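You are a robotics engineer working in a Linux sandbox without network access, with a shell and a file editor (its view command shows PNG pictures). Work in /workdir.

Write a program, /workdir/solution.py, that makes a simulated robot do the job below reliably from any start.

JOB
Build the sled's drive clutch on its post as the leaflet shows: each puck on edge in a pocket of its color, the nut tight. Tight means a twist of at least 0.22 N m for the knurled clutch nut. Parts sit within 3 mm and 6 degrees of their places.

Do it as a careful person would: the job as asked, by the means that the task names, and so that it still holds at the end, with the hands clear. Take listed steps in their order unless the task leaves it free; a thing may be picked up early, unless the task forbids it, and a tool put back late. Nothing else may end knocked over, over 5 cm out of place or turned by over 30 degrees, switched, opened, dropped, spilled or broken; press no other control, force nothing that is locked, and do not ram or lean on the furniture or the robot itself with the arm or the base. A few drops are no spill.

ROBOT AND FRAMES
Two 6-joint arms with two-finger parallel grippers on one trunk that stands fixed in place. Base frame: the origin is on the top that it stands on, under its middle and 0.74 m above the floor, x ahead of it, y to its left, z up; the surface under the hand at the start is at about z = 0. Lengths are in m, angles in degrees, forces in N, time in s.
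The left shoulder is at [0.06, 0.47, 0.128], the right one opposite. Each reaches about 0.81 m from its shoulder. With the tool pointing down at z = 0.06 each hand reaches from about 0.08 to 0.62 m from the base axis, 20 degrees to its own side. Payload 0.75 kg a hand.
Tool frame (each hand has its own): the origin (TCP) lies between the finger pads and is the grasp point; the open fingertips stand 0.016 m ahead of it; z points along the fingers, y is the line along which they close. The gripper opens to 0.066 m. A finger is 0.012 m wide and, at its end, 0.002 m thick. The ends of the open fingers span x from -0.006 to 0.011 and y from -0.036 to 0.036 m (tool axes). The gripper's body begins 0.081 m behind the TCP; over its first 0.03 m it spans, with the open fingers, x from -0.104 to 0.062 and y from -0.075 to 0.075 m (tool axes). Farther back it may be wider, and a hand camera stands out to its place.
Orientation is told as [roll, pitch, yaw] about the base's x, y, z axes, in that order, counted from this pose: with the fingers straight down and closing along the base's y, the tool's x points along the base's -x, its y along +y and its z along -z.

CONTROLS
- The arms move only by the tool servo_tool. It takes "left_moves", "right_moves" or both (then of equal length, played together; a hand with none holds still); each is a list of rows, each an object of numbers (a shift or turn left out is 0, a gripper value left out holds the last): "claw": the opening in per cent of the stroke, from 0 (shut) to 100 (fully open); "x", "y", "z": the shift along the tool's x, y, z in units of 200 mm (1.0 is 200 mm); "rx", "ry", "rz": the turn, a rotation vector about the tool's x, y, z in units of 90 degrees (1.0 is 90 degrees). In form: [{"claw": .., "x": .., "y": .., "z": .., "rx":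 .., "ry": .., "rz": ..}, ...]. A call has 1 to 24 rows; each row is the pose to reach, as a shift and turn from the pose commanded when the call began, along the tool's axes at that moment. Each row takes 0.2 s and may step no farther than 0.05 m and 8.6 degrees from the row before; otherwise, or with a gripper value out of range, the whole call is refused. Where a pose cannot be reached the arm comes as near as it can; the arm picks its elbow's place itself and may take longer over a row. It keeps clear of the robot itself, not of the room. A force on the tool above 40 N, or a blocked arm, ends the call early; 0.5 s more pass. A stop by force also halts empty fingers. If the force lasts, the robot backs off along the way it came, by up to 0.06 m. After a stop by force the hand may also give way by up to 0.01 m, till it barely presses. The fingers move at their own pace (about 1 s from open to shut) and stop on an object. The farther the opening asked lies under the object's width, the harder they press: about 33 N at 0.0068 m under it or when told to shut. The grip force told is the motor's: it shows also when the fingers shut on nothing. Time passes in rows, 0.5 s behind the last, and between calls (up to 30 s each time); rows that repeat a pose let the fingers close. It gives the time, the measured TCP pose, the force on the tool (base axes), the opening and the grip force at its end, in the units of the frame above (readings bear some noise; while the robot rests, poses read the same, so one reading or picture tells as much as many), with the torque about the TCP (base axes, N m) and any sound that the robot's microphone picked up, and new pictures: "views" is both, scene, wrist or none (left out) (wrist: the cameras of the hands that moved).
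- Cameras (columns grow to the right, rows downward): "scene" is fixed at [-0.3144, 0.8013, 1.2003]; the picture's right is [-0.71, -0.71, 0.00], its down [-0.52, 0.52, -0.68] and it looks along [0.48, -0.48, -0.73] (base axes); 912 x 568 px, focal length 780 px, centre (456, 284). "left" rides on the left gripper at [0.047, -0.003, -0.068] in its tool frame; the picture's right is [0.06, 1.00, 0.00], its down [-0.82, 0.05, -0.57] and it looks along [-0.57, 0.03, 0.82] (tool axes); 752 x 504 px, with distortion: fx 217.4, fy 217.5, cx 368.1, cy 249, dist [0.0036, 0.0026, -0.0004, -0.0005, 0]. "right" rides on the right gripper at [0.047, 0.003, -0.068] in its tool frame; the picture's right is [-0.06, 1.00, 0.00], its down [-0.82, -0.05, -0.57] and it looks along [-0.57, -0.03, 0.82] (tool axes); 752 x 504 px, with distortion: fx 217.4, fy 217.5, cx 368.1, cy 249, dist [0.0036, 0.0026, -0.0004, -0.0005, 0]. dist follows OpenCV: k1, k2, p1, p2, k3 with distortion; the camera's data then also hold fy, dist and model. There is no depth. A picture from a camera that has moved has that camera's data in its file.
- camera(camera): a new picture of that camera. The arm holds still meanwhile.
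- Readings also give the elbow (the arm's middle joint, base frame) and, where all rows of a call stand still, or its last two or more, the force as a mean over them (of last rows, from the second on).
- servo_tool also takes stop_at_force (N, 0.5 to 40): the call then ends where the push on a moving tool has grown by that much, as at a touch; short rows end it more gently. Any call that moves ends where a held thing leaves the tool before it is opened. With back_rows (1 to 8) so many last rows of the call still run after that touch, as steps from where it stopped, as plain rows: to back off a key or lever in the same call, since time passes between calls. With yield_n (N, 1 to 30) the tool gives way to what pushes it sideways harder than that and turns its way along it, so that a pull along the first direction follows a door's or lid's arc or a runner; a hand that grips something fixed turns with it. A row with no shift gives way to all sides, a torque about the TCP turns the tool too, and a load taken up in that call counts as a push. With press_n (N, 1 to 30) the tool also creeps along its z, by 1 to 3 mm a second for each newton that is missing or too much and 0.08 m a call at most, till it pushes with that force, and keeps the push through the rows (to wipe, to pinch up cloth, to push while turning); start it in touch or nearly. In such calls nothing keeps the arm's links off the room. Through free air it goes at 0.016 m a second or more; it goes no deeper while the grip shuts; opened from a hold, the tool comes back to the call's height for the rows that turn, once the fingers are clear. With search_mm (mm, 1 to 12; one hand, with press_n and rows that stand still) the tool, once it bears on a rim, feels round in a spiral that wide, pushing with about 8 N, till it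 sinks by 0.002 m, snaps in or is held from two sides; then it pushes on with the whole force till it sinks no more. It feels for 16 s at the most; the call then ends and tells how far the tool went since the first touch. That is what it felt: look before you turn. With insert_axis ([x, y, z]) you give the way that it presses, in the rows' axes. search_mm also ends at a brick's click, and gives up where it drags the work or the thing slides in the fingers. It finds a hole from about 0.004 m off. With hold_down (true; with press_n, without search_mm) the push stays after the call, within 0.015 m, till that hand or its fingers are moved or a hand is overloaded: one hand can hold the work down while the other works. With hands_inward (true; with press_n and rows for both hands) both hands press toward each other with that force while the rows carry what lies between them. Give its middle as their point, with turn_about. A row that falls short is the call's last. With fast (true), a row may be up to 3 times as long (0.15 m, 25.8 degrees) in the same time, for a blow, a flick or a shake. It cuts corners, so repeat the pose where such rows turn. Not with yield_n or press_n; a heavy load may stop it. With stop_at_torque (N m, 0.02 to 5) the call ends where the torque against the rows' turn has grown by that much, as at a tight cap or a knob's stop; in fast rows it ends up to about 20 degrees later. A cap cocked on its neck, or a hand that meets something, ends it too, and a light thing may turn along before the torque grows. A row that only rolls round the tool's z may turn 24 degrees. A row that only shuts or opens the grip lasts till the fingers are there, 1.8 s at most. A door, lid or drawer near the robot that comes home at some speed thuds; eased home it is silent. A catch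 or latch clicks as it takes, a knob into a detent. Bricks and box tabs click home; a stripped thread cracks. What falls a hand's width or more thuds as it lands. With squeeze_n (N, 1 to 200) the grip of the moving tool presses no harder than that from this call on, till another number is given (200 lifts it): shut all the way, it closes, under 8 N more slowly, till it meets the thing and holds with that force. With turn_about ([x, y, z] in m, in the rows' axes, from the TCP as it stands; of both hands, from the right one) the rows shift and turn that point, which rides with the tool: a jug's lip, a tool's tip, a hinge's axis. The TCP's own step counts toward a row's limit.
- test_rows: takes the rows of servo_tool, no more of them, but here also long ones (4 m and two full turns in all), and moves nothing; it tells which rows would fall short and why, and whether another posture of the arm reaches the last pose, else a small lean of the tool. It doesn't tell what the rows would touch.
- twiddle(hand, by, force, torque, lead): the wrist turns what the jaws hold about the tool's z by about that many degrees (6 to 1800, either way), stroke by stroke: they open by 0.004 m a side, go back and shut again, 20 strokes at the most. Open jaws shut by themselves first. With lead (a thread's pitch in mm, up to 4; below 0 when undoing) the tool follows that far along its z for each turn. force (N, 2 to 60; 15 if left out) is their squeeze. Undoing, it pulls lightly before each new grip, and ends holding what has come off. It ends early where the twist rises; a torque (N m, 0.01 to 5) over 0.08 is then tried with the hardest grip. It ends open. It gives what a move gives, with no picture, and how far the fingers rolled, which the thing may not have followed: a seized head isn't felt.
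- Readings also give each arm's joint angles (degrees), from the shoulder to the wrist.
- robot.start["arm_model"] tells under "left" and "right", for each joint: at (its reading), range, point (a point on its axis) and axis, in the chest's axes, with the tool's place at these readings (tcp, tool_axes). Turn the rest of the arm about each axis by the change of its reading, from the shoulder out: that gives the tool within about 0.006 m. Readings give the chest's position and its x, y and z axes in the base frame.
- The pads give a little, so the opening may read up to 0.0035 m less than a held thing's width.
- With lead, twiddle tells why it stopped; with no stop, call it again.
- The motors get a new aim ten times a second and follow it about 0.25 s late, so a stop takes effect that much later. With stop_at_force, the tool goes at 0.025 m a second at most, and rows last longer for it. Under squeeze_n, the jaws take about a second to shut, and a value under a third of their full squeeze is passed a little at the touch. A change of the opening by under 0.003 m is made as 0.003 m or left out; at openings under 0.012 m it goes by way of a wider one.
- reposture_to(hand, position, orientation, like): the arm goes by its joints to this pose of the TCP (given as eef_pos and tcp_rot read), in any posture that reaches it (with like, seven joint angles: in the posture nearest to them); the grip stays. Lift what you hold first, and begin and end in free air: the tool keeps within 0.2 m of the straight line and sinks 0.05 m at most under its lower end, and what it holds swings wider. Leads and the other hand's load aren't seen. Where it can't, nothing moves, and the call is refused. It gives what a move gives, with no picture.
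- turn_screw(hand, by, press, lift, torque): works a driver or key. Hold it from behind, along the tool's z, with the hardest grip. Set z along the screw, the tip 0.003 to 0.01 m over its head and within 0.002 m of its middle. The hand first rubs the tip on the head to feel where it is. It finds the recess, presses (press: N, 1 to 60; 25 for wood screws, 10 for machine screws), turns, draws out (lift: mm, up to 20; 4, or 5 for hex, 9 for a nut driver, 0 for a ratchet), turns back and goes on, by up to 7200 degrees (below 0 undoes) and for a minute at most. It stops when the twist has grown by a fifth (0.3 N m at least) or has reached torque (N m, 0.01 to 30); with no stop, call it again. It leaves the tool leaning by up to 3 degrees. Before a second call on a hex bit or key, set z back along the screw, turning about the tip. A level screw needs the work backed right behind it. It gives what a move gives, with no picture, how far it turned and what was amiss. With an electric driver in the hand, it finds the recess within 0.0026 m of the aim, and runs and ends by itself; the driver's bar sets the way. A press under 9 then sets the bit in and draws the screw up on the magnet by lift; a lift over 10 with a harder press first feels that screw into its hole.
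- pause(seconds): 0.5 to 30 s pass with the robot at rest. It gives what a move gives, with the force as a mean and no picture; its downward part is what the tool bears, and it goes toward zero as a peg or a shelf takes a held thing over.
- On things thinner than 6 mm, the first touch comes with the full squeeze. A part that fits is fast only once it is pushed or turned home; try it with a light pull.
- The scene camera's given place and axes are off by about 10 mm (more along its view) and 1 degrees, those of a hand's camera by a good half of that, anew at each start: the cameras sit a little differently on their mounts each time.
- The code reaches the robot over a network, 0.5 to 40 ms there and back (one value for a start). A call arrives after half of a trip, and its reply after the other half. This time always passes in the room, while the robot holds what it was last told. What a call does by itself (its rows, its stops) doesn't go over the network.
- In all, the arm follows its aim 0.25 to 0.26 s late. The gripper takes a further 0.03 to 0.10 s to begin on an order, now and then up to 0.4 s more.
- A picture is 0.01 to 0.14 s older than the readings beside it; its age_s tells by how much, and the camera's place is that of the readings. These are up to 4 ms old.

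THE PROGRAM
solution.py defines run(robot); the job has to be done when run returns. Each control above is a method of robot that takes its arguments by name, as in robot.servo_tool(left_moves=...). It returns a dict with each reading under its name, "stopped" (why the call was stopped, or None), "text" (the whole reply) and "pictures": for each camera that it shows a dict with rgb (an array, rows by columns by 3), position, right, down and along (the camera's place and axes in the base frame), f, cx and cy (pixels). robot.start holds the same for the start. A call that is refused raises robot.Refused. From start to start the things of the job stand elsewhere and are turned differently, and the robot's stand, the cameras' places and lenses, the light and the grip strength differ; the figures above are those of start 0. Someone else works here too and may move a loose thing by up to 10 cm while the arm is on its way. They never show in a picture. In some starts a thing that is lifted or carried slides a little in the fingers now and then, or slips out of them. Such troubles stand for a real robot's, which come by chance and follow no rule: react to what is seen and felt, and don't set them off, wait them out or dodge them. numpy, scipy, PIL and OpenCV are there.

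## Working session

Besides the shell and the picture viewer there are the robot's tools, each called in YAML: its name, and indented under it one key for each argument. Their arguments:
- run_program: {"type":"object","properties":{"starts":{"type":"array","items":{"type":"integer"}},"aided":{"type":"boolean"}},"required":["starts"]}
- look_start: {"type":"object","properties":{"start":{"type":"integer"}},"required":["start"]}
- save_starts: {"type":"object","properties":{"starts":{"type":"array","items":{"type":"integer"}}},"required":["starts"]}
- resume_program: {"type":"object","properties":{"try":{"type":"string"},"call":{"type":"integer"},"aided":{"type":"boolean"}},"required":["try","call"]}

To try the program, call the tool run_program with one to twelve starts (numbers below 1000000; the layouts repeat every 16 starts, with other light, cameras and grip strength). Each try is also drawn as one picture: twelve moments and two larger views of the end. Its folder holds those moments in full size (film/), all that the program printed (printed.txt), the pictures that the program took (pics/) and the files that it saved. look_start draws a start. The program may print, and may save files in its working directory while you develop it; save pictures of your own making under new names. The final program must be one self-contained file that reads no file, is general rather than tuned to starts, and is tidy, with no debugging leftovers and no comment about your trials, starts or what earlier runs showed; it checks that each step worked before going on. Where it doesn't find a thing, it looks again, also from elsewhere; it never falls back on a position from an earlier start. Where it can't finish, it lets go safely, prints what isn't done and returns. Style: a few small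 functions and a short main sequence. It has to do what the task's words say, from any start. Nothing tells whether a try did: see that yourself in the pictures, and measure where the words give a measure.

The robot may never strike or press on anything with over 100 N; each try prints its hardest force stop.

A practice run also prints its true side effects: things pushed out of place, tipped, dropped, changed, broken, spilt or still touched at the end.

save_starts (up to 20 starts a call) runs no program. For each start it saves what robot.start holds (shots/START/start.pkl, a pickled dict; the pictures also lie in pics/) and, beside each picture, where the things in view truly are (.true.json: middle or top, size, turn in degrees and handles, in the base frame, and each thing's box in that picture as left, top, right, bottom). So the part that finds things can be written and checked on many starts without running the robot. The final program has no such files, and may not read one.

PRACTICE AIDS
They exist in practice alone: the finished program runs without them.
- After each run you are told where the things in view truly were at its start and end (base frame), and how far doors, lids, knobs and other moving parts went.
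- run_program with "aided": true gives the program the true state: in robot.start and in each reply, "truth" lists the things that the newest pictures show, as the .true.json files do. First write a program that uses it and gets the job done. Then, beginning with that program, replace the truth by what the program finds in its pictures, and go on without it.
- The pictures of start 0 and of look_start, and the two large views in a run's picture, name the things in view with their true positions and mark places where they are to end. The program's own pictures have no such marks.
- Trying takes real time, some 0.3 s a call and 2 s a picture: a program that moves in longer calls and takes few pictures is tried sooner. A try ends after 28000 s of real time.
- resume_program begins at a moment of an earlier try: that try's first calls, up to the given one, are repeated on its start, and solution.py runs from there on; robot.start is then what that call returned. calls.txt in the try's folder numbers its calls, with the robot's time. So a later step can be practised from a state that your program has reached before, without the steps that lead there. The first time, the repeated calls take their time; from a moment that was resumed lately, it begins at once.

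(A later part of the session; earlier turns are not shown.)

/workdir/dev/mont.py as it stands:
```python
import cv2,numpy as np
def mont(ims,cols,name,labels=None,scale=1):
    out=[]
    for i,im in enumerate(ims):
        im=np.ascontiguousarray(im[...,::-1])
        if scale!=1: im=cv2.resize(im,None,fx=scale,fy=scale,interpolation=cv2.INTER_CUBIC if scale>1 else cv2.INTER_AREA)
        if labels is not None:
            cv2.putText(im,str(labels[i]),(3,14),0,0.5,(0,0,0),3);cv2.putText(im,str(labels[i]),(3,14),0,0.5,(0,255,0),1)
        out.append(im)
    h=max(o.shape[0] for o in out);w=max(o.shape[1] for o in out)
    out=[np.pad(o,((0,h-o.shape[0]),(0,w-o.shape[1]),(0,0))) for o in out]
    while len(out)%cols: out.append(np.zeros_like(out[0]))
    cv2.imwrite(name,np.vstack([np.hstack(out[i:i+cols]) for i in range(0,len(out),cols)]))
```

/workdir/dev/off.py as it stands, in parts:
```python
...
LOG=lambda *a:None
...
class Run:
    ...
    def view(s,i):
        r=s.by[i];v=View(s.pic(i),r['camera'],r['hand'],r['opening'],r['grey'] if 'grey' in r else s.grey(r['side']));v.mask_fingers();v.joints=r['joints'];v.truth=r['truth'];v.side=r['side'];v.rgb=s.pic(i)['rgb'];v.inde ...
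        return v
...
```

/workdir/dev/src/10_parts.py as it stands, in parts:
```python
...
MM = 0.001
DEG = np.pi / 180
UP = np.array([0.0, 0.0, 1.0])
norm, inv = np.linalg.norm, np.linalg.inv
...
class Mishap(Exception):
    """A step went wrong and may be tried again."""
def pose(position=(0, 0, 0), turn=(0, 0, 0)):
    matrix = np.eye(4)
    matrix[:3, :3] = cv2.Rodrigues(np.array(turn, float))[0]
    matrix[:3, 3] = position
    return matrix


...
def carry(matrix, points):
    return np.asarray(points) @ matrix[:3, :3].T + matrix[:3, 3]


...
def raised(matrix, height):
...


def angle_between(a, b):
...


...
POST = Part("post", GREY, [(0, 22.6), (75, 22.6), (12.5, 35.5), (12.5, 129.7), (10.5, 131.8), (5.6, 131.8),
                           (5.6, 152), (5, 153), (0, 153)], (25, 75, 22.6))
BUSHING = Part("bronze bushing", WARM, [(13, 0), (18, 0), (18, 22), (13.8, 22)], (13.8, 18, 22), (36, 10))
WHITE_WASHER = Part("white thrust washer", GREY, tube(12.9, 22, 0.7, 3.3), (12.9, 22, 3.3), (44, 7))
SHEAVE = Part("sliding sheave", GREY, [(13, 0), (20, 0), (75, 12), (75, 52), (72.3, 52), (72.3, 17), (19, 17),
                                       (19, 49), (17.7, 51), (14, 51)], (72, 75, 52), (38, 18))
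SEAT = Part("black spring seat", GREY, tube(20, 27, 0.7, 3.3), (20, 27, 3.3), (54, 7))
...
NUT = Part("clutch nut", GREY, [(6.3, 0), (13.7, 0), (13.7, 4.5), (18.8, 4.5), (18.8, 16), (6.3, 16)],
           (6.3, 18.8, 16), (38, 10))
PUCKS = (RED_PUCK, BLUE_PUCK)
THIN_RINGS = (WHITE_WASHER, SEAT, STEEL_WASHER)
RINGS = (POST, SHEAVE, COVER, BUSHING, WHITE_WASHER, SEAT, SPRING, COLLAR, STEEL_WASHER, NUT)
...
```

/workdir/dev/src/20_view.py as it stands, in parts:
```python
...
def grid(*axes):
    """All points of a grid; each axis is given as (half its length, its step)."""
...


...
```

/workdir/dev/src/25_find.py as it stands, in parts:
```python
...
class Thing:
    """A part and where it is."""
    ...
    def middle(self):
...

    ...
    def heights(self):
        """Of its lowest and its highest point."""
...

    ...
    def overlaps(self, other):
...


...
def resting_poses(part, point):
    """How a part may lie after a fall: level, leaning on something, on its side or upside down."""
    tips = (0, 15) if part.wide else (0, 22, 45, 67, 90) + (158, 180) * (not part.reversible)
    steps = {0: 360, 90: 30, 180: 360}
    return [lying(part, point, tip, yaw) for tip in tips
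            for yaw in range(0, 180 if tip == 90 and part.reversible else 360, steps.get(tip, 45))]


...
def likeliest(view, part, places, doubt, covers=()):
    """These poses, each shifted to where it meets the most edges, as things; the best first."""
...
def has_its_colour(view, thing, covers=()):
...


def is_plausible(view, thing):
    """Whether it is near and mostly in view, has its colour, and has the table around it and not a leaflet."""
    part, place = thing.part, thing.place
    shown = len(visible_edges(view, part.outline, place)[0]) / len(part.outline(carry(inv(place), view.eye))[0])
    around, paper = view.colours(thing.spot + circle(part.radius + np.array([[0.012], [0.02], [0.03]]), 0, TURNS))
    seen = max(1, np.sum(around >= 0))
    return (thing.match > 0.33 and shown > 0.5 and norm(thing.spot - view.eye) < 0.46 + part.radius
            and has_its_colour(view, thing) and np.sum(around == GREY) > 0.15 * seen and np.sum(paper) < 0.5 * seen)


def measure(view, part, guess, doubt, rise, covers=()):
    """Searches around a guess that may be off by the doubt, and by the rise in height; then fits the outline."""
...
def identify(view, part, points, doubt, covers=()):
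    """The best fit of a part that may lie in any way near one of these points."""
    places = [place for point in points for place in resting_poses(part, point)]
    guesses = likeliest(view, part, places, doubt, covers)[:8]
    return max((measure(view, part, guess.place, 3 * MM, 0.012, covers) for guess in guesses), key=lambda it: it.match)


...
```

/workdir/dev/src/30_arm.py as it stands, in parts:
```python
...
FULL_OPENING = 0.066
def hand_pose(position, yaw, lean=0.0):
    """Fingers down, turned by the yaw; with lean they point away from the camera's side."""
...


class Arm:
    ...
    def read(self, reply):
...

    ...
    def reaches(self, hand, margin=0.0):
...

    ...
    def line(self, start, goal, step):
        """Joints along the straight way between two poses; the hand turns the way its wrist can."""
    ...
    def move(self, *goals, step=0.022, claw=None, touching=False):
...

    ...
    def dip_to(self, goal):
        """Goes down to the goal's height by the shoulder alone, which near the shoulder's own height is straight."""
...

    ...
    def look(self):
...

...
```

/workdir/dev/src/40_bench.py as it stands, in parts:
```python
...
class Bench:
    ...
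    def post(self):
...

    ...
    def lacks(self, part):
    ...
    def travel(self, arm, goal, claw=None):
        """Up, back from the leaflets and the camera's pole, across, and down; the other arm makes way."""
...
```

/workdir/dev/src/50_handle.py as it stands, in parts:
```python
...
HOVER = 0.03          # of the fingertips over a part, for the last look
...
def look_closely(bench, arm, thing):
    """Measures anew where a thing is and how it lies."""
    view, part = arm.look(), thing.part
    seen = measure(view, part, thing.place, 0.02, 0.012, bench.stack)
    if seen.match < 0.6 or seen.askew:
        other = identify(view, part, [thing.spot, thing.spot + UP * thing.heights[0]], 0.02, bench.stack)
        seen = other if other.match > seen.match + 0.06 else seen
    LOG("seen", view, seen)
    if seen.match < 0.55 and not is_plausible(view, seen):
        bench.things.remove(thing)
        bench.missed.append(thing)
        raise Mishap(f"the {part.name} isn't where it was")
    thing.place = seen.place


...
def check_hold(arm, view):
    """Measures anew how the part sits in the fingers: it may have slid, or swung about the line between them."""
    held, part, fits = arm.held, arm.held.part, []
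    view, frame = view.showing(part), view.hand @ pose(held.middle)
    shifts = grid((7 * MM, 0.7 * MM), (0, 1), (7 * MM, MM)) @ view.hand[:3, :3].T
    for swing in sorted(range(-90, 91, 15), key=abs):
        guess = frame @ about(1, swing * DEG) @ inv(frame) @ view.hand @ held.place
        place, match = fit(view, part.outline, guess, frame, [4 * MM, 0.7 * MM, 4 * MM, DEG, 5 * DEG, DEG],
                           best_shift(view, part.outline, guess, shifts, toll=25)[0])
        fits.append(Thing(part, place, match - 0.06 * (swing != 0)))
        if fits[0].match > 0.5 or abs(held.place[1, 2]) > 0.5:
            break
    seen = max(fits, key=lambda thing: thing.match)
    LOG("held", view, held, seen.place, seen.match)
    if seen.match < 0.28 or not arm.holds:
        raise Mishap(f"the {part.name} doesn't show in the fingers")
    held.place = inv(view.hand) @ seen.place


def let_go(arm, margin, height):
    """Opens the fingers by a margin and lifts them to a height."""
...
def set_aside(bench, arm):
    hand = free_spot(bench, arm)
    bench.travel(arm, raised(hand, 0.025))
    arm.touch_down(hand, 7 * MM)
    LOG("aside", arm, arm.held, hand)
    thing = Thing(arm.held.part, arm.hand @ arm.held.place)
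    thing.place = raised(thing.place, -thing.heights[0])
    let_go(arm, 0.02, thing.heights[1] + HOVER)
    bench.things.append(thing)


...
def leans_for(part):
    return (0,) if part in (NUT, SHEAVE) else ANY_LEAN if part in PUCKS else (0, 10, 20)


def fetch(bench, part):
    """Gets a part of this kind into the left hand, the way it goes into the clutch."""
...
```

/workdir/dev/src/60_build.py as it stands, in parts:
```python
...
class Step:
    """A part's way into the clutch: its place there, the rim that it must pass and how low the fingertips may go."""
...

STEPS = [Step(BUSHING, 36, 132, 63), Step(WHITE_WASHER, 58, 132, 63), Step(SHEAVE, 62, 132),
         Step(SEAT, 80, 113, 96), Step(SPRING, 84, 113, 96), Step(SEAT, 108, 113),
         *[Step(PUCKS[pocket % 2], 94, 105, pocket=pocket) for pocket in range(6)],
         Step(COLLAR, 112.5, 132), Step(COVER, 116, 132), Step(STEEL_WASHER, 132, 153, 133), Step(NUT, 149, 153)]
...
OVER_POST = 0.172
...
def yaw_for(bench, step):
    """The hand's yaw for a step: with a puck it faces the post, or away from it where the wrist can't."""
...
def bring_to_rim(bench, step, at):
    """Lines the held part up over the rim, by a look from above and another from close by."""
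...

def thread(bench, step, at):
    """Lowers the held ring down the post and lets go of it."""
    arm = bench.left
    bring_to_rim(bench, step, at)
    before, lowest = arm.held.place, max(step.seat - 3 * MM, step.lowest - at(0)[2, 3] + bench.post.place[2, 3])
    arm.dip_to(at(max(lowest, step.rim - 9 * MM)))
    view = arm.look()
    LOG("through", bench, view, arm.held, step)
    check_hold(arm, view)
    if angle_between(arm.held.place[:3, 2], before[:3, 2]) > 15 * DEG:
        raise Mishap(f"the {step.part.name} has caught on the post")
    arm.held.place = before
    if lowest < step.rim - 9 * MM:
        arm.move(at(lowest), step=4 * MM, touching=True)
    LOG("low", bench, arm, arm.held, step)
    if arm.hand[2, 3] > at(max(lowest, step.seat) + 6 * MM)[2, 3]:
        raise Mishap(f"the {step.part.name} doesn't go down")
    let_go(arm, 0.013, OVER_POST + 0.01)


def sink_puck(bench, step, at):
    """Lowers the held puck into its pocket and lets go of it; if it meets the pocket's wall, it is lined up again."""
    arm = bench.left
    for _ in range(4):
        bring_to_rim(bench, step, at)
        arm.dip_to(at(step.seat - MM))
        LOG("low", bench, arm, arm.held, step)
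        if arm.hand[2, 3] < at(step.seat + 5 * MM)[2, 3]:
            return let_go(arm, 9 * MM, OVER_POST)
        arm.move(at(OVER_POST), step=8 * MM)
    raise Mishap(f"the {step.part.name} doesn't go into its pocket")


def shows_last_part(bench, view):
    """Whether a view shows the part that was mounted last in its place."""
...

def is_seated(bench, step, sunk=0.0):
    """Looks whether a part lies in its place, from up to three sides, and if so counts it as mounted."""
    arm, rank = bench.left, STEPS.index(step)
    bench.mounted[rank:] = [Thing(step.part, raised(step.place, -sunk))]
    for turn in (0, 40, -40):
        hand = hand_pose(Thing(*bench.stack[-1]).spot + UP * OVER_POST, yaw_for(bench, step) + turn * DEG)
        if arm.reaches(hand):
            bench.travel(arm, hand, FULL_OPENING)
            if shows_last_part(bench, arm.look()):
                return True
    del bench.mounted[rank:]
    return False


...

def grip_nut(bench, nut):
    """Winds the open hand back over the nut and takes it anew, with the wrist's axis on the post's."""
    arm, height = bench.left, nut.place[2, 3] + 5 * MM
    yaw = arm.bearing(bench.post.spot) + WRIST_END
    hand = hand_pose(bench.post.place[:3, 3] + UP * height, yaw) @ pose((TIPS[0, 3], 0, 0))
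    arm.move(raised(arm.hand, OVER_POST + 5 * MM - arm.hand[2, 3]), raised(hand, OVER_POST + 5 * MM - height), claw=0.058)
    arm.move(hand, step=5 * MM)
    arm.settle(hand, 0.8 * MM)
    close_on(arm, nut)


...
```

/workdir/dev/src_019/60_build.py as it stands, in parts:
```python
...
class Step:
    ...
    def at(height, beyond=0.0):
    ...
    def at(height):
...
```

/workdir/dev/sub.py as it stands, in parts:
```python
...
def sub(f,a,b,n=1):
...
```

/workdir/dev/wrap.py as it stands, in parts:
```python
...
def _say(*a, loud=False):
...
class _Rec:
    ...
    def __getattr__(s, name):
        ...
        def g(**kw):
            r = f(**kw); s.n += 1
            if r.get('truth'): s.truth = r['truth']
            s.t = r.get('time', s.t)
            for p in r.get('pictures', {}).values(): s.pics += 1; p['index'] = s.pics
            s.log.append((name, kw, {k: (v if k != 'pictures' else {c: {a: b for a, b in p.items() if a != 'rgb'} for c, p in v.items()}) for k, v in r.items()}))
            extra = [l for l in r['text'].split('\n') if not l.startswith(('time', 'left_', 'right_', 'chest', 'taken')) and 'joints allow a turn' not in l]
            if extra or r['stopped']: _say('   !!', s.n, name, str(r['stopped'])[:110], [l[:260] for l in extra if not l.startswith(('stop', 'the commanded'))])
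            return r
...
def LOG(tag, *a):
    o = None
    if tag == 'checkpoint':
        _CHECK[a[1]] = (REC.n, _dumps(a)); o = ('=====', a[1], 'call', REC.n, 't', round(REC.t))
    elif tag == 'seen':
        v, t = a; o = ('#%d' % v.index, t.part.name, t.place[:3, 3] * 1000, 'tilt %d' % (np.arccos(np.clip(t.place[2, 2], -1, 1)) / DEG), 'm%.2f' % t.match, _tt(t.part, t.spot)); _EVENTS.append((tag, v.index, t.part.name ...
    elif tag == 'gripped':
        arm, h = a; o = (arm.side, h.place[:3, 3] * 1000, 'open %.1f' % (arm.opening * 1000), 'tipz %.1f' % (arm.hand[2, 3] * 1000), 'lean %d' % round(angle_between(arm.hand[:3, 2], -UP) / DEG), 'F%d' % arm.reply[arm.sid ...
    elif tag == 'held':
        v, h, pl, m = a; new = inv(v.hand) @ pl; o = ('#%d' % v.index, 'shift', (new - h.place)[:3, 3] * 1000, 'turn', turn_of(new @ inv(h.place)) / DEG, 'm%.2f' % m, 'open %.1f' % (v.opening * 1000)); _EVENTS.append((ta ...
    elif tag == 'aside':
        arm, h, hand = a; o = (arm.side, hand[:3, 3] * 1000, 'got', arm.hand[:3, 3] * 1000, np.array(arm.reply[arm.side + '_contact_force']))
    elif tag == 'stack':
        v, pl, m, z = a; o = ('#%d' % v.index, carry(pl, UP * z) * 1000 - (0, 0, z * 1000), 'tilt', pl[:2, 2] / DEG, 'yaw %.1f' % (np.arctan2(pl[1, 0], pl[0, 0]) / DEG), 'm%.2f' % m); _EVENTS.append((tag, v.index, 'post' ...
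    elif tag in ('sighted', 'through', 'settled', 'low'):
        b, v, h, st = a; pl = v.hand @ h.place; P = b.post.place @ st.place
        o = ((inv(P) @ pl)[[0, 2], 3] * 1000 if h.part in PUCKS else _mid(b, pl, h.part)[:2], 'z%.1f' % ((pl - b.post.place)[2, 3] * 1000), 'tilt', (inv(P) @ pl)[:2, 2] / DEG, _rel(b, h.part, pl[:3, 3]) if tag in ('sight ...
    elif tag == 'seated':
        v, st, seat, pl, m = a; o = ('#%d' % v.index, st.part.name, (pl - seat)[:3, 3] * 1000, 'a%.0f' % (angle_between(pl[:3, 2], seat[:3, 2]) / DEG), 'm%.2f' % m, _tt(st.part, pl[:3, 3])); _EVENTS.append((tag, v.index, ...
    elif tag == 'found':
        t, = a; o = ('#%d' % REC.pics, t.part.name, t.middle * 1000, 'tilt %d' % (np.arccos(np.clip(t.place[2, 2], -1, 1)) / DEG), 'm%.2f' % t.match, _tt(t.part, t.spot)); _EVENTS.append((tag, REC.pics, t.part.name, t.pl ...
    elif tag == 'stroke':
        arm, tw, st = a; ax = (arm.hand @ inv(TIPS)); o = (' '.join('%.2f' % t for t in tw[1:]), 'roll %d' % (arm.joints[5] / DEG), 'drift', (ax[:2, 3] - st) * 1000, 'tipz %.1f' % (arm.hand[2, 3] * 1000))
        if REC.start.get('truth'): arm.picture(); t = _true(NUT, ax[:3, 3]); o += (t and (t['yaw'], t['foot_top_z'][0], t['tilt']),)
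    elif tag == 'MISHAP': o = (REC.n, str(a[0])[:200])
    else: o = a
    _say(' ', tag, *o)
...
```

View /workdir/v/ev.png

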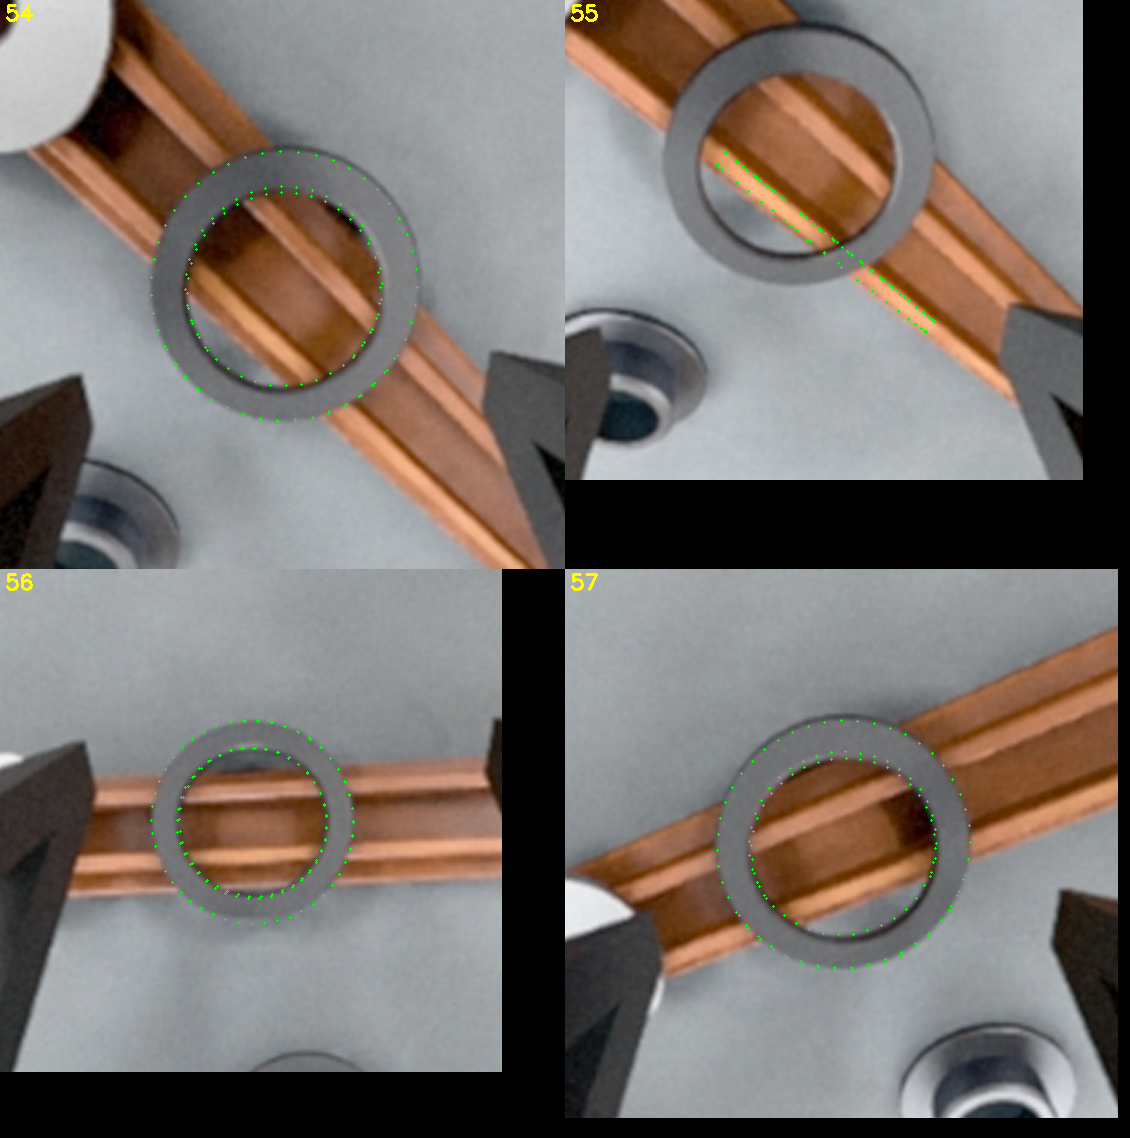

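```bash
cd /workdir; grep -v 'None \[\]' runs/022_start15/dev.txt | cut -c1-230 | awk '/===== 2 /,0' | head -60; echo; grep -v 'None \[\]' runs/022_start12/dev.txt | cut -c1-170 | grep -n 'seen\|MISHAP\|found' | sed -n 5,45p
```

```text
  checkpoint ===== 2 call 133 t 312
  seen #29 sliding sheave [267.1 422.    1.1] tilt 0 m0.71 TRUE [256 430] z0 tilt0
  gripped left [ 1.3 -0.  34.4] open 37.4 tipz 35.5 lean 0 F32
  held #30 shift [-0.   0.2 -0.2] turn [-0.1  0.1  0. ] m0.61 open 37.4
  sighted [ 20.9 -21.7] z169.8 tilt [ 0.2 -0.4] TRUE [ 21. -21.] z168 tilt0
  held #31 shift [ 0.6 -0.  -0. ] turn [ 0.   0.9 -0. ] m0.62 open 37.4
  sighted [ 1.  -0.8] z135.6 tilt [ 0.8 -0.9] TRUE [ 1. -1.] z133 tilt1
  settled [ 0.8 -0.6] z135.9 tilt [ 0.8 -0.9] call 150
  through [ 1.3 -1.2] z135.6 tilt [ 0.9 -1. ] TRUE [ 1. -1.] z133 tilt1
  held #32 shift [ 0.  -0.2 -0.1] turn [ 0.2 -0.  -0. ] m0.62 open 37.4
   !! 153 servo_tool stopped in row 14 (left hand): the force on the tool passed its limit at 43 N (the readings are from after the []
  MISHAP 153 the left arm was stopped in row 14 (left hand): the force on the tool passed its limit at 43 N (the readings are from after the stop)
  held #33 shift [-5.5 -0.2 -5.2] turn [ 0.5 -0.1 -0. ] m0.15 open 37.0
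  aside left [420.  380.   34.2] got [420.4 379.1  24.5] [-2.5 -0.1 -6.6]
  seen #34 sliding sheave [415.6 382.9   4.3] tilt 0 m0.11 TRUE [407 393] z53 tilt1
  MISHAP 172 the sliding sheave isn't where it was
   !! 204 servo_tool stopped in row 7 (left hand): the arm was blocked (hand on something outside); the commanded pose is now the m []
  MISHAP 204 the left arm was stopped in row 7 (left hand): the arm was blocked (hand on something outside)
   !! 209 servo_tool stopped in row 7 (left hand): the arm was blocked (hand on something outside); the commanded pose is now the m []
  MISHAP 209 the left arm was stopped in row 7 (left hand): the arm was blocked (hand on something outside)
  stack #47 [356.8 167.   -4.2] tilt [-0.3 -0.3] yaw -0.6 m0.08
  seated #47 sliding sheave [-0.4 -1.5 -0.6] a2 m0.07 TRUE [370 113] z-14 tilt55
  stack #48 [360.  165.9  -3. ] tilt [-0.1  0. ] yaw 0.2 m0.09
  seated #48 sliding sheave [-0.4 -0.4 -0.3] a0 m0.07 TRUE [370 113] z-14 tilt55
  stack #49 [354.8 167.6  -0.2] tilt [0. 0.] yaw -0.2 m0.08
  seated #49 sliding sheave [-0.3 -1.4  1.4] a2 m0.08 TRUE [370 113] z-14 tilt55
  found #50 sliding sheave [352.  165.4 108.1] tilt 14 m0.12 TRUE [370 113] z-14 tilt55

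42:  seen #29 sliding sheave [246.  299.8   0.7] tilt 0 m0.74 TRUE [243 301] z0 tilt0
55:  seen #34 black spring seat [ 518.1 -123.3   39.1] tilt 67 m0.80 TRUE [ 515 -130] z14 tilt0
56:  seen #35 black spring seat [ 519.4 -113.1   36.6] tilt 68 m0.78 TRUE [ 515 -130] z14 tilt0
57:  MISHAP 160 the black spring seat isn't between the fingers
58:  seen #36 black spring seat [ 506.8 -120.9   28.6] tilt 87 m0.71 TRUE [ 515 -130] z14 tilt0
59:  MISHAP 172 the black spring seat isn't between the fingers
60:  seen #37 black spring seat [ 514.4 -136.4   18.9] tilt 87 m0.28 TRUE [ 515 -130] z14 tilt0
61:  MISHAP 181 the black spring seat isn't where it was
62:  found #38 black spring seat [ 519.6 -134.    14.7] tilt 0 m0.58 TRUE [ 515 -130] z14 tilt0
63:  seen #39 black spring seat [ 520.9 -136.1   17.1] tilt 0 m0.62 TRUE [ 515 -130] z14 tilt0
66:  seen #40 black spring seat [102.2 -40.7  -0.6] tilt 0 m0.60 TRUE [100 -41] z0 tilt0
81:  seen #45 clutch spring [503.6 142.6   0.7] tilt 1 m0.79 TRUE [500 143] z0 tilt0
96:  seen #50 black spring seat [ 508.5 -201.3   42.6] tilt 88 m0.69 TRUE [ 515 -205] z14 tilt0
97:  seen #51 black spring seat [ 518.7 -211.6   14.8] tilt 0 m0.65 TRUE [ 515 -205] z14 tilt0
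98:  seen #52 black spring seat [ 508.3 -202.5   45. ] tilt 89 m0.72 TRUE [ 515 -205] z14 tilt0
99:  seen #53 black spring seat [ 518.3 -211.4   15.2] tilt 0 m0.67 TRUE [ 515 -205] z14 tilt0
100:  seen #54 black spring seat [ 508.4 -232.4   26.6] tilt 89 m0.67 TRUE [ 515 -205] z14 tilt0
101:  seen #55 black spring seat [ 512.4 -230.    27. ] tilt 45 m0.30 TRUE [ 515 -205] z14 tilt0
102:  MISHAP 281 the black spring seat isn't where it was
103:  found #56 black spring seat [ 519.3 -208.9   15.2] tilt 0 m0.59 TRUE [ 515 -205] z14 tilt0
104:  seen #57 black spring seat [ 508.6 -228.5   27.6] tilt 89 m0.68 TRUE [ 515 -205] z14 tilt0
105:  seen #58 black spring seat [ 521.5 -212.5   11.3] tilt 90 m0.28 TRUE [ 515 -205] z14 tilt0
106:  MISHAP 293 the black spring seat isn't where it was
107:  found #59 black spring seat [ 558.8 -106.2   20.3] tilt 47 m0.65 TRUE [ 515 -205] z14 tilt0
108:  seen #60 black spring seat [ 559.3 -121.5   20.9] tilt 51 m0.41 TRUE [ 515 -205] z14 tilt0
109:  seen #61 black spring seat [ 554.8 -138.8   27.3] tilt 52 m0.39 TRUE [ 515 -205] z14 tilt0
110:  seen #62 black spring seat [ 556.8 -124.4   26.5] tilt 55 m0.76 TRUE [ 515 -205] z14 tilt0
111:  MISHAP 310 the black spring seat isn't between the fingers
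112:  seen #63 black spring seat [ 557.2 -135.5   26. ] tilt 56 m0.78 TRUE [ 515 -205] z14 tilt0
113:  MISHAP 321 the black spring seat isn't between the fingers
114:  seen #64 black spring seat [ 558.2 -138.    25.1] tilt 56 m0.77 TRUE [ 515 -205] z14 tilt0
115:  MISHAP 333 the black spring seat isn't between the fingers
116:  seen #65 black spring seat [ 559.3 -137.5   23.7] tilt 56 m0.76 TRUE [ 515 -205] z14 tilt0
117:  MISHAP 344 the black spring seat isn't between the fingers
118:  seen #66 black spring seat [ 560.5 -136.9   21.4] tilt 55 m0.80 TRUE [ 515 -205] z14 tilt0
119:  MISHAP 357 the black spring seat isn't between the fingers
120:  seen #67 black spring seat [ 561.6 -142.1   20.4] tilt 56 m0.75 TRUE [ 515 -205] z14 tilt0
121:  MISHAP 368 the black spring seat isn't between the fingers
```

```bash
cd /workdir/dev; cat calls.py; python3 calls.py 022_start15 198 211 | cut -c1-220
```

```text
"""calls.py RUNDIR a b: the calls a..b in short"""
import pickle,sys,numpy as np
np.set_printoptions(precision=1,suppress=True,linewidth=220)
d=pickle.load(open(f'/workdir/runs/{sys.argv[1]}/log.pkl','rb'))
for i in range(int(sys.argv[2]),int(sys.argv[3])+1):
    n,kw,r=d['log'][i-1];side='right' if 'right_moves' in kw or kw.get('hand')=='right' or kw.get('camera')=='right' else 'left'
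    if side+"_eef_pos" not in r: print(i,n);continue
    rows=kw.get(side+'_moves');last=rows and np.array([rows[-1][k] for k in ('x','y','z','rx','ry','rz')])*[200,200,200,90,90,90]
    print(i,n[:5],side[0],'n%d'%len(rows) if rows else '',last if rows else '',rows[-1].get('claw','') if rows else '','->',np.array(r[side+'_eef_pos'])*1000,np.array(r[side+'_tcp_rot']),'F',np.array(r[side+'_contact_force']),'o%.1f'%(r[side+'_opening']*1000),np.array(r[side+'_joint angles']).round() if len(sys.argv)>4 else '','STOP' if r['stopped'] else '')
198 servo l n24 [151.8 431.    6.6   0.5  14.9   0. ] 100.0 -> [158.1 557.2 212.9] [ 1.9  4.7 -3.2] F [ 2.9  0.7 -4.1] o46.9  
199 servo l n6 [38.2 -5.2  1.9  0.8  0.3 -0.2] 100.0 -> [114.4 553.  212.4] [ 0.9  5.  -2.9] F [ 0.3  1.4 -6.1] o46.9  
200 camera
201 servo l n24 [-332.9 -316.4  -42.7   -3.8  -27.5    0.5] 100.0 -> [430.2 222.1 215.3] [  6.8 -21.5  -5.5] F [-3.7  5.2 -8.3] o47.3  
202 servo l n11 [-77.6 -95.9  11.5   0.1  -7.2  -1.4] 100.0 -> [504.1 116.5 212. ] [  7.6 -27.8  -5.5] F [-2.3  1.9 -7.5] o47.3  
203 camera
204 servo l n24 [ 311.   -14.9 -175.8    3.9   26.     0.9] 100.0 -> [445.2 111.9 158.1] [ 11.7 -17.9  -6.2] F [-4.7  5.9 -8.4] o47.5  STOP
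205 repos l    -> [445.6 112.  158.2] [ 11.7 -17.9  -6.1] F [-2.4  3.7 -7.3] o47.5  
206 repos r    -> [ 256.4 -422.9  297.8] [-0.5 -1.6  0.8] F [ 0.8 -0.8  1.3] o66.0  
207 servo l n6 [ 0.  0. -0.  0. -0. -0.] 91.66666666666666 -> [445.8 111.6 158.6] [ 11.6 -18.   -6.1] F [-1.7  1.2 -6.1] o47.7  
208 servo l n11 [-18.9  11.6 -56.1  -0.1   0.2  -1.1]  -> [445.1 111.1 217. ] [ 11.3 -17.8  -5.2] F [-5.1  4.9 -9.3] o47.7  
209 servo l n11 [ 75.1  -1.5 -24.6   5.1  -1.7  -0.6] 100.0 -> [383.8  99.3 150.4] [ 12.8 -14.8  -7.4] F [-3.9  0.  -2.1] o64.9  STOP
210 repos l    -> [386.2  99.8 152.7] [ 12.9 -15.2  -7.4] F [-0.4  2.6 -1.8] o65.8  
211 repos r    -> [ 256.  -422.2  297.4] [-0.5 -1.5  0.9] F [ 1.8  0.3 -0.6] o66.0  
```

```bash
cd /workdir/dev; cat sub.py
python3 - <<'E'
from sub import *
sub(F,'''    tips = (0, 15) if part.wide else (0, 22, 45, 67, 90) + (158, 180) * (not part.reversible)
''','''    tips = (0, 15) if part.wide else (0, 22, 45) if part in THIN_RINGS else (0, 22, 45, 67, 90)
    tips += (158, 180) * (not part.reversible and not part.wide)
''')
sub(F,'''def is_plausible(view, thing):''','''def merit(view, thing, covers=()):
    """The match, less what speaks against it: a slanted thin ring mimics a level one, and edge-on any straight line."""
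    slanted = thing.part in THIN_RINGS and thing.askew
    edge_on = abs(np.cos(angle_between(thing.place[:3, 2], thing.middle - view.eye))) < 0.25
    return thing.match - slanted * (0.12 + 0.5 * edge_on) - 0.15 * (not has_its_colour(view, thing, covers))


def is_plausible(view, thing):''')
sub(F,"return (thing.match > 0.33 and shown","return (merit(view, thing) > 0.33 and shown")
sub(F,'''    guesses = likeliest(view, part, places, doubt, covers)[:8]
    return max((measure(view, part, guess.place, 3 * MM, 0.012, covers) for guess in guesses), key=lambda it: it.match)
''','''    rank = partial(merit, view, covers=covers)
    guesses = sorted(likeliest(view, part, places, doubt, covers), key=rank)[-8:]
    return max((measure(view, part, guess.place, 3 * MM, 0.012, covers) for guess in guesses), key=rank)
''')
sub(H,'''        seen = other if other.match > seen.match + 0.06 else seen
''','''        seen = other if merit(view, other, bench.stack) > merit(view, seen, bench.stack) + 0.05 else seen
''')
sub(H,"if seen.match < 0.55 and not is_plausible(view, seen):","if merit(view, seen, bench.stack) < 0.45 and not is_plausible(view, seen):")
E
cat > lk1.py <<'E'
"""re-runs the close looks of old runs against the truth"""
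from off import *
import time
P={p.name:p for p in RINGS+PUCKS}
for d in sys.argv[2:]:
  for dd in sorted(glob.glob('/workdir/runs/'+d)):
    r=Run(dd)
    for tag,i,n,pl in r.d['events']:
        if tag!='seen' or P[n] not in eval(sys.argv[1]): continue
        part=P[n];v=r.view(i)
        T=[t for t in v.truth if all(w in t['name'] for w in n.split())]
        if not T: continue
        t=min(T,key=lambda t:norm(np.array(t['centre'])-pl[:3,3]))
        if norm(np.array(t['centre'][:2])-pl[:2,3])>.04: 
            print(os.path.basename(dd),i,n,'phantom merit %.2f'%merit(v,Thing(part,pl,.7)));continue
        th=Thing(part,pose((*t['centre'][:2],max(0,t['foot_top_z'][0])))) if part not in PUCKS else Thing(part,pl)
        seen=measure(v,part,th.place,.02,.012);first=seen;other=None
        if seen.match<.6 or seen.askew:
            other=identify(v,part,[th.spot,th.spot+UP*th.heights[0]],.02)
            seen=other if merit(v,other)>merit(v,seen)+.05 else seen
        tilt=np.arccos(seen.place[2,2])/DEG
        bad=abs(tilt-t['tilt'])>8 or merit(v,seen)<.45
        if bad or other is not None: print(os.path.basename(dd),i,n,'true tilt',t['tilt'],'got %d'%tilt,'first %.2f/%.2f'%(first.match,merit(v,first)),other and 'other %.2f/%.2f t%d'%(other.match,merit(v,other),np.arccos(other.place[2,2])/DEG),'BAD'*bad)
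E
time python3 lk1.py THIN_RINGS '022*' '018*' '019*' 2>&1 | cut -c1-150
```

```text
import os
S='/workdir/dev/src/'
P,V,F,A,N,H,B=[S+n for n in '10_parts.py 20_view.py 25_find.py 30_arm.py 40_bench.py 50_handle.py 60_build.py'.split()]
W='/workdir/dev/wrap.py'
def sub(f,a,b,n=1):
    s=open(f).read(); assert a in s,(f,a); open(f,'w').write(s.replace(a,b,n))
Traceback (most recent call last):
  File "/workdir/dev/lk1.py", line 23, in <module>
    if bad or other is not None: print(os.path.basename(dd),i,n,'true tilt',t['tilt'],'got %d'%tilt,'first %.2f/%.2f'%(first.match,merit(v,first)),oth
                                                                                                                                                      
TypeError: can't multiply sequence by non-int of type 'numpy.bool'
real	0m2.183s
user	0m2.198s
sys	0m0.277s
```

```bash
cd /workdir/dev; sed -i "s/'BAD'\*bad/'BAD'*int(bad)/" lk1.py; sed -i 's/tips += (158, 180) \* (not part.reversible and not part.wide)/tips += (158, 180) * (not part.reversible and not part.wide)/' src/25_find.py; time python3 lk1.py THIN_RINGS '022*' '018*' '019*' 2>&1 | cut -c1-150 > /tmp/lk.txt; grep -c . /tmp/lk.txt; grep 'BAD\|phantom\|Error' /tmp/lk.txt; grep -v 'tilt 0 \|BAD\|phantom' /tmp/lk.txt; grep -v 'other.* t[0-5] ' /tmp/lk.txt | grep 'true tilt 0' | head -30
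```

```text
50
022_start12 60 black spring seat phantom merit 0.08
022_start12 61 black spring seat phantom merit 0.08
022_start12 62 black spring seat phantom merit 0.08
022_start12 63 black spring seat phantom merit 0.08
022_start12 64 black spring seat phantom merit 0.08
022_start12 65 black spring seat phantom merit 0.08
022_start12 66 black spring seat phantom merit 0.08
022_start12 67 black spring seat phantom merit 0.08
022_start9 39 black spring seat phantom merit 0.70
019_start11 43 black spring seat phantom merit 0.70
019_start13 26 white thrust washer true tilt 90 got 0 first 0.20/0.20 other 0.37/0.25 t42 BAD
019_start14 39 black spring seat true tilt 1 got 1 first 0.24/0.24 other 0.35/0.23 t44 BAD
019_start14 40 black spring seat true tilt 21 got 22 first 0.31/0.31 other 0.52/0.40 t22 BAD
022_start9 54 black spring seat true tilt 0 got 0 first 0.56/0.56 other 0.58/0.58 t6 
real	0m47.250s
user	0m48.150s
sys	0m2.709s
```

```bash
cd /workdir/dev; grep -n 'white' ../runs/019_start13/dev.txt | cut -c1-200 | head; python3 - <<'E'
from off import *
ims=[]
for d,i in (('019_start13',26),('019_start14',39),('019_start14',40)):
    r=Run('/workdir/runs/'+d);v=r.view(i);ims.append(cv2.resize(v.rgb[40:340,200:540],None,fx=1.6,fy=1.6))
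    print([(t['centre'],t['tilt'],t['foot_top_z']) for t in v.truth if 'white' in t['name'] or 'seat' in t['name']])
mont(ims,3,'/workdir/v/a.png')
E
```

```text
23:  seen #22 white thrust washer [ 465.7 -111.6   16.7] m0.73 TRUE [ 464 -104] z14 tilt0
27:  seen #23 white thrust washer [119.2  -9.3   1. ] m0.77 TRUE [118  -6] z0 tilt0
34:  MISHAP 93 the white thrust washer has shifted in the fingers
39:  seen #26 white thrust washer [333.1 187.2   5.4] m0.22 TRUE [316 201] z-4 tilt90
40:  MISHAP 105 the white thrust washer isn't where it was
56:<run_path>.Trouble: the white thrust washer can't be found
[([0.316, 0.201, 0.022], 90, [-0.004, 0.047]), ([0.465, -0.18, 0.016], 0, [0.014, 0.018]), ([0.465, -0.255, 0.016], 0, [0.014, 0.018])]
[([0.35, 0.18, 0.06], 0, [0.058, 0.062]), ([0.128, 0.025, 0.025], 4, [0.021, 0.029]), ([0.116, 0.025, 0.003], 1, [0.0, 0.005])]
[([0.35, 0.18, 0.06], 0, [0.058, 0.062]), ([0.113, 0.01, 0.032], 21, [0.017, 0.048]), ([0.115, 0.027, 0.002], 0, [0.0, 0.004])]
```

View /workdir/v/a.png

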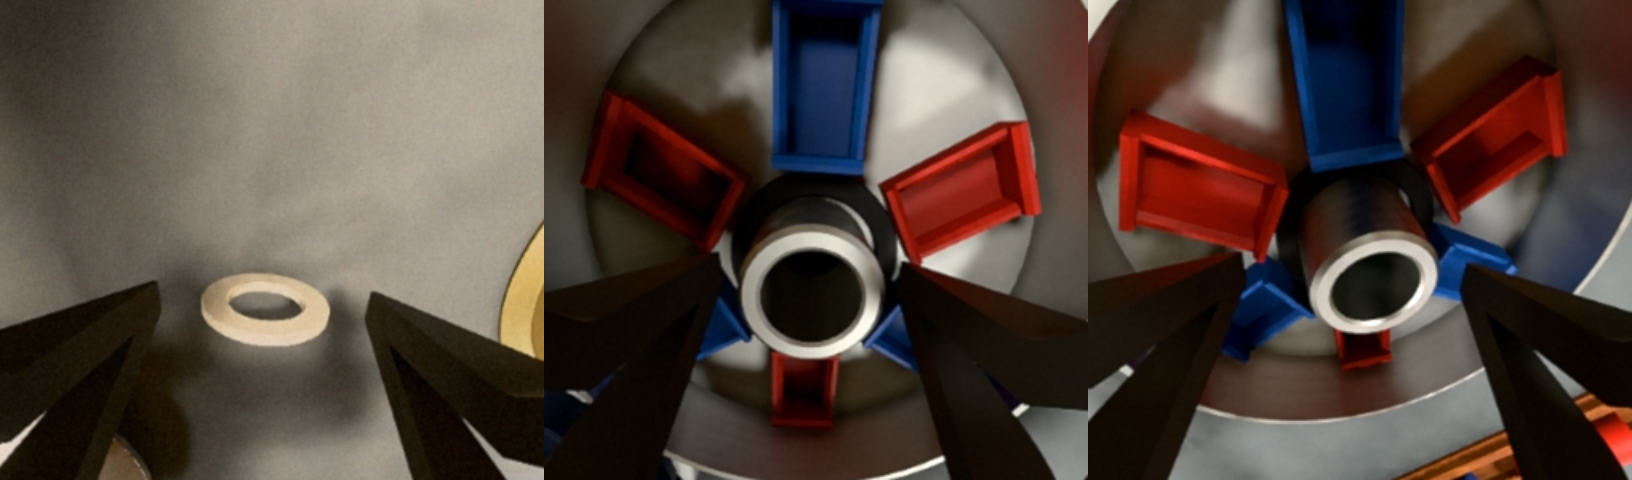

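```bash
cd /workdir/dev; python3 - <<'E'
from sub import *
sub(F,'''    tips = (0, 15) if part.wide else (0, 22, 45) if part in THIN_RINGS else (0, 22, 45, 67, 90)
    tips += (158, 180) * (not part.reversible and not part.wide)
''','''    tips = (0, 15) if part.wide else (0, 22, 45, 67, 90) + (158, 180) * (not part.reversible)
''')
sub(H,"return (0,) if part in (NUT, SHEAVE) else","return (0,) if part in (NUT, SHEAVE) + THIN_RINGS else")
sub(H,"shifts = grid((7 * MM, 0.7 * MM), (0, 1), (7 * MM, MM)) @ view.hand[:3, :3].T","shifts = grid((8 * MM, 0.7 * MM), (0, 1), (15 * MM, MM)) @ view.hand[:3, :3].T")
sub(H,"let_go(arm, 0.02, thing.heights[1] + HOVER)","let_go(arm, 0.014, thing.heights[1] + HOVER)")
sub(B,'''STEPS = [Step(BUSHING, 36, 132, 63), Step(WHITE_WASHER, 58, 132, 63), Step(SHEAVE, 62, 132),
         Step(SEAT, 80, 113, 96),''','''STEPS = [Step(BUSHING, 36, 132, 63), Step(WHITE_WASHER, 58, 132, 121), Step(SHEAVE, 62, 132),
         Step(SEAT, 80, 113, 102),''')
s=open(B).read()
a=s.index('def thread('); b=s.index('def sink_puck')
s=s[:a]+'''def thread(bench, step, at):
    """Lowers the held ring over the rim and down the post. A thin one would bind in the fingers, so it slides down."""
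    arm = bench.left
    bring_to_rim(bench, step, at)
    before, lowest = arm.held.place, max(step.seat - 3 * MM, step.lowest - at(0)[2, 3] + bench.post.place[2, 3])
    entered = at(max(lowest, step.rim - 11 * MM))
    arm.dip_to(entered)
    view = arm.look()
    LOG("through", bench, view, arm.held, step)
    check_hold(arm, view)
    if angle_between(arm.held.place[:3, 2], before[:3, 2]) > 9 * DEG or arm.hand[2, 3] > entered[2, 3] + 8 * MM:
        raise Mishap(f"the {step.part.name} has caught on the post")
    arm.held.place = before
    if lowest < step.rim - 14 * MM:
        arm.move(at(lowest), step=4 * MM, touching=True)
    LOG("low", bench, arm, arm.held, step)
    if arm.hand[2, 3] > at(max(lowest, step.seat) + 8 * MM)[2, 3]:
        raise Mishap(f"the {step.part.name} doesn't go down")
    let_go(arm, 0.013, OVER_POST + 0.01)


'''+s[b:]
a=s.index('def is_seated('); b=s.index('def grip_nut')
s=s[:a]+'''def shows_caught(bench, view, step):
    """Whether a view shows the part hanging on the post above its place; then it counts as loose again."""
    heights = np.arange(step.seat + 8 * MM, POST.height + 4 * MM, 0.01)
    found = identify(view, step.part, bench.post.spot + UP * heights[:, None], 0.012, bench.stack)
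    LOG("caught", view, found)
    if found.match > 0.5 and found.middle[2] > step.seat + step.part.middle + 6 * MM:
        bench.things.append(found)
    return not bench.lacks(step.part)


def is_seated(bench, step, sunk=0.0):
    """Looks whether a part lies in its place, from up to three sides, and if so counts it as mounted."""
    arm, rank = bench.left, STEPS.index(step)
    for turn in (0, 40, -40):
        del bench.mounted[rank:]
        spot = carry(bench.post.place, step.place[:3, 3]) * (1, 1, 0)
        hand = hand_pose(spot + UP * OVER_POST, yaw_for(bench, step) + turn * DEG)
        if arm.reaches(hand):
            bench.travel(arm, hand, FULL_OPENING)
            view = arm.look()
            if step.rim - step.seat > 0.012 and not sunk and shows_caught(bench, view, step):
                break
            bench.mounted.append(Thing(step.part, raised(step.place, -sunk)))
            if shows_last_part(bench, view):
                return True
    del bench.mounted[rank:]
    return False


def mount(bench, step):
    """Puts a part in its place. One that went astray over the post may be there already."""
    del bench.mounted[STEPS.index(step):]
    if bench.lacks(step.part) and norm(bench.lost_at - bench.post.spot) < 0.1 and is_seated(bench, step):
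        return
    fetch(bench, step.part)
    (sink_puck if step.part in PUCKS else thread)(bench, step, partial(holding_at, bench, step, yaw_for(bench, step)))
    if not is_seated(bench, step):
        raise Mishap(f"the {step.part.name} isn't in its place")


'''+s[b:]
open(B,'w').write(s)
sub(W,"    elif tag == 'found':","""    elif tag == 'caught':
        v, t = a; o = ('#%d' % v.index, t.middle * 1000, 'tilt %d' % (np.arccos(np.clip(t.place[2, 2], -1, 1)) / DEG), 'm%.2f' % t.match, 'merit %.2f' % merit(v, t)); _EVENTS.append((tag, v.index, t.part.name, t.place))
    elif tag == 'found':""")
sub(W,"if extra or r['stopped']: _say(","extra = [l for l in extra if not l.startswith(('stop', 'the commanded'))]\n            if extra or r['stopped']: _say(")
E
cat > ca1.py <<'E'
"""how the search for a caught part scores on pictures of seated parts"""
from off import *
import time
P={p.name:p for p in RINGS+PUCKS}
for d in sys.argv[1:]:
  for dd in sorted(glob.glob('/workdir/runs/'+d)):
    r=Run(dd);post=None;k=0;out=[]
    cps=sorted((v[0],k) for k,v in r.d['check'].items() if isinstance(k,int))
    for tag,i,n,pl in r.d['events']:
        if tag=='stack': post=pose(pl[:3,3])
        if tag!='seated' or P[n] in PUCKS: continue
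        v=r.view(i);k=max(k for c,k in cps if c<=r.by[i]['n']);
        if k>15: continue
        step=STEPS[k];covers=[(POST,post)]+[(s.part,post@s.place) for s in STEPS[:k] if s.part not in PUCKS]
        t0=time.process_time()
        hs=np.arange(step.seat+8*MM,POST.height+4*MM,.01)
        if not len(hs): continue
        f=identify(v,step.part,post[:3,3]*(1,1,0)+UP*hs[:,None],.012,covers)
        out.append('%d:%.2f/%.2f z%+d t%d (%.0fs)'%(k,f.match,merit(v,f,covers),(f.middle[2]-step.seat-step.part.middle)/MM,np.arccos(f.place[2,2])/DEG,time.process_time()-t0))
    print(os.path.basename(dd),' | '.join(out))
E
time python3 ca1.py '022*'
```

```text
022_start12 1:0.70/0.58 z+36 t59 (1s) | 2:0.12/0.12 z+21 t14 (1s) | 3:0.33/0.33 z+19 t0 (2s) | 4:0.43/0.28 z+6 t1 (2s) | 5:0.46/0.31 z+7 t0 (2s)
022_start15 1:0.40/0.28 z+43 t48 (2s) | 2:0.15/0.15 z+44 t15 (1s) | 2:0.13/0.13 z+11 t17 (1s) | 2:0.16/0.16 z+24 t15 (1s) | 2:0.13/0.13 z+54 t16 (1s)
022_start8 1:0.55/0.43 z+34 t58 (2s) | 2:0.11/0.11 z+94 t14 (1s) | 3:0.37/0.37 z+20 t0 (2s) | 4:0.50/0.35 z+14 t21 (2s) | 5:0.38/0.23 z+5 t0 (2s) | 6:0.51/0.51 z+41 t88 (1s) | 13:0.37/0.22 z+14 t0 (1s) | 14:0.40/0.40 z+18 t0 (1s)
022_start9 1:0.55/0.43 z+25 t56 (1s) | 2:0.12/0.12 z+33 t16 (1s) | 3:0.35/0.35 z+27 t0 (2s) | 4:0.45/0.30 z+14 t20 (2s) | 5:0.47/0.32 z-2 t0 (2s) | 6:0.37/0.37 z+31 t25 (1s) | 13:0.36/0.21 z+15 t1 (1s) | 14:0.39/0.39 z+7 t0 (1s)
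real	0m35.838s
user	0m35.851s
sys	0m0.124s
```

```bash
cd /workdir/dev; sed -i 's/if c<=r.by/if c<r.by/' ca1.py; cat drops.py; python3 drops.py '01[289]*' '02[02]*' | cut -c1-200
```

```text
import pickle,sys,glob,re,numpy as np
for f in sorted(sum([glob.glob(f'/workdir/runs/{a}_*/log.pkl') for a in sys.argv[1:]],[])):
    L=pickle.load(open(f,'rb'))['log'];last={}
    for i,(n,kw,r) in enumerate(L):
        for s in ('left','right'):
            rows=kw.get(s+'_moves')
            if rows and rows[-1].get('claw')==0: last[s]=(r['time'],np.array(r[s+'_eef_pos']),r[s+'_opening'])
            if rows and r['stopped'] and 'left the tool' in r['stopped']:
                t,p,o=last[s];print(f.split('/')[-2],i+1,s,r['stopped'][8:18],'after %.1f s'%(r['time']-t),'width %.0f'%(o*1000),'from',(p*1000).round(),'at',(np.array(r[s+'_eef_pos'])*1000).round(),'thud' if 'thud' in r['text'] else '')
018_start1 73 right in row 11  after 4.8 s width 42 from [467. -73.  26.] at [436. -69. 201.] thud
018_start4 199 left in row 15  after 6.1 s width 52 from [106. -60.  19.] at [223.  -0. 218.] thud
019_start10 201 right in row 12  after 10.1 s width 52 from [ 469. -102.   27.] at [122.   7.  58.] thud
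019_start8 393 left in row 5 ( after 1.9 s width 33 from [426.  36.  23.] at [426.  36.  52.] 
019_start8 495 left in row 5 ( after 4.0 s width 37 from [143.  71.  22.] at [144.  71. 130.] 
019_start9 90 left in row 8 ( after 14.8 s width 43 from [103. -62.  20.] at [247.  78. 150.] thud
022_start15 127 left in row 12  after 19.2 s width 43 from [515.  48.  25.] at [356. 187. 100.] 
```

```bash
cd /workdir/dev; python3 - <<'E'
from sub import *
sub(B,'''    found = identify(view, step.part, bench.post.spot + UP * heights[:, None], 0.012, bench.stack)
    LOG("caught", view, found)
    if found.match > 0.5 and found.middle[2] > step.seat + step.part.middle + 6 * MM:
        bench.things.append(found)
''','''    found = identify(view, step.part, bench.post.spot + UP * heights[:, None], 5 * MM, bench.stack)
    LOG("caught", view, found)
    if (found.match > 0.45 and has_its_colour(view, found, bench.stack) and found.overlaps(bench.post, 0.012)
            and found.middle[2] > step.seat + step.part.middle + 8 * MM):
        bench.things.append(found)
''')
E
sed -i 's/found.overlaps(bench.post, 0.012)/norm(found.spot - bench.post.spot) < 0.01/' src/60_build.py
sed -i "s/UP\*hs\[:,None\],.012,covers/UP*hs[:,None],.005,covers/; s/(%.0fs)'/r%.0f'/; s/,time.process_time()-t0))/,norm(f.spot[:2]-post[:2,3])*1000))/" ca1.py; sed -i 's/if k>15: continue/if k>15 or STEPS[k].rim-STEPS[k].seat<.012: continue/' ca1.py;  python3 ca1.py '022*' '019*'
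```

```text
022_start12 0:0.78/0.78 z+4 t1 r0 | 1:0.60/0.48 z+25 t55 r4 | 2:0.80/0.80 z+0 t0 r0 | 3:0.57/0.57 z+0 t0 r0 | 4:0.69/0.69 z+0 t2 r1
022_start15 0:0.79/0.79 z+2 t1 r0 | 1:0.35/0.35 z+28 t0 r7 | 2:0.15/0.15 z+21 t16 r8 | 2:0.15/0.15 z+13 t15 r5 | 2:0.11/0.11 z+75 t15 r1
022_start8 0:0.78/0.78 z+2 t1 r0 | 1:0.61/0.49 z+38 t57 r4 | 2:0.73/0.73 z+0 t0 r1 | 3:0.64/0.64 z+1 t0 r1 | 4:0.70/0.70 z+0 t0 r1 | 12:0.65/0.65 z+0 t0 r1 | 13:0.50/0.50 z+2 t0 r2 | 14:0.65/0.65 z+0 t1 r2
022_start9 0:0.83/0.83 z+4 t1 r1 | 1:0.49/0.49 z+0 t0 r1 | 2:0.76/0.76 z+0 t0 r1 | 3:0.51/0.51 z+21 t0 r4 | 4:0.74/0.74 z-1 t0 r1 | 12:0.64/0.64 z+0 t0 r0 | 13:0.72/0.72 z+0 t0 r1 | 14:0.66/0.66 z+0 t0 r1
019_start10 
019_start11 
019_start12 
019_start13 
019_start14 
019_start15 
019_start17 
019_start21 
019_start8 
019_start9 
```

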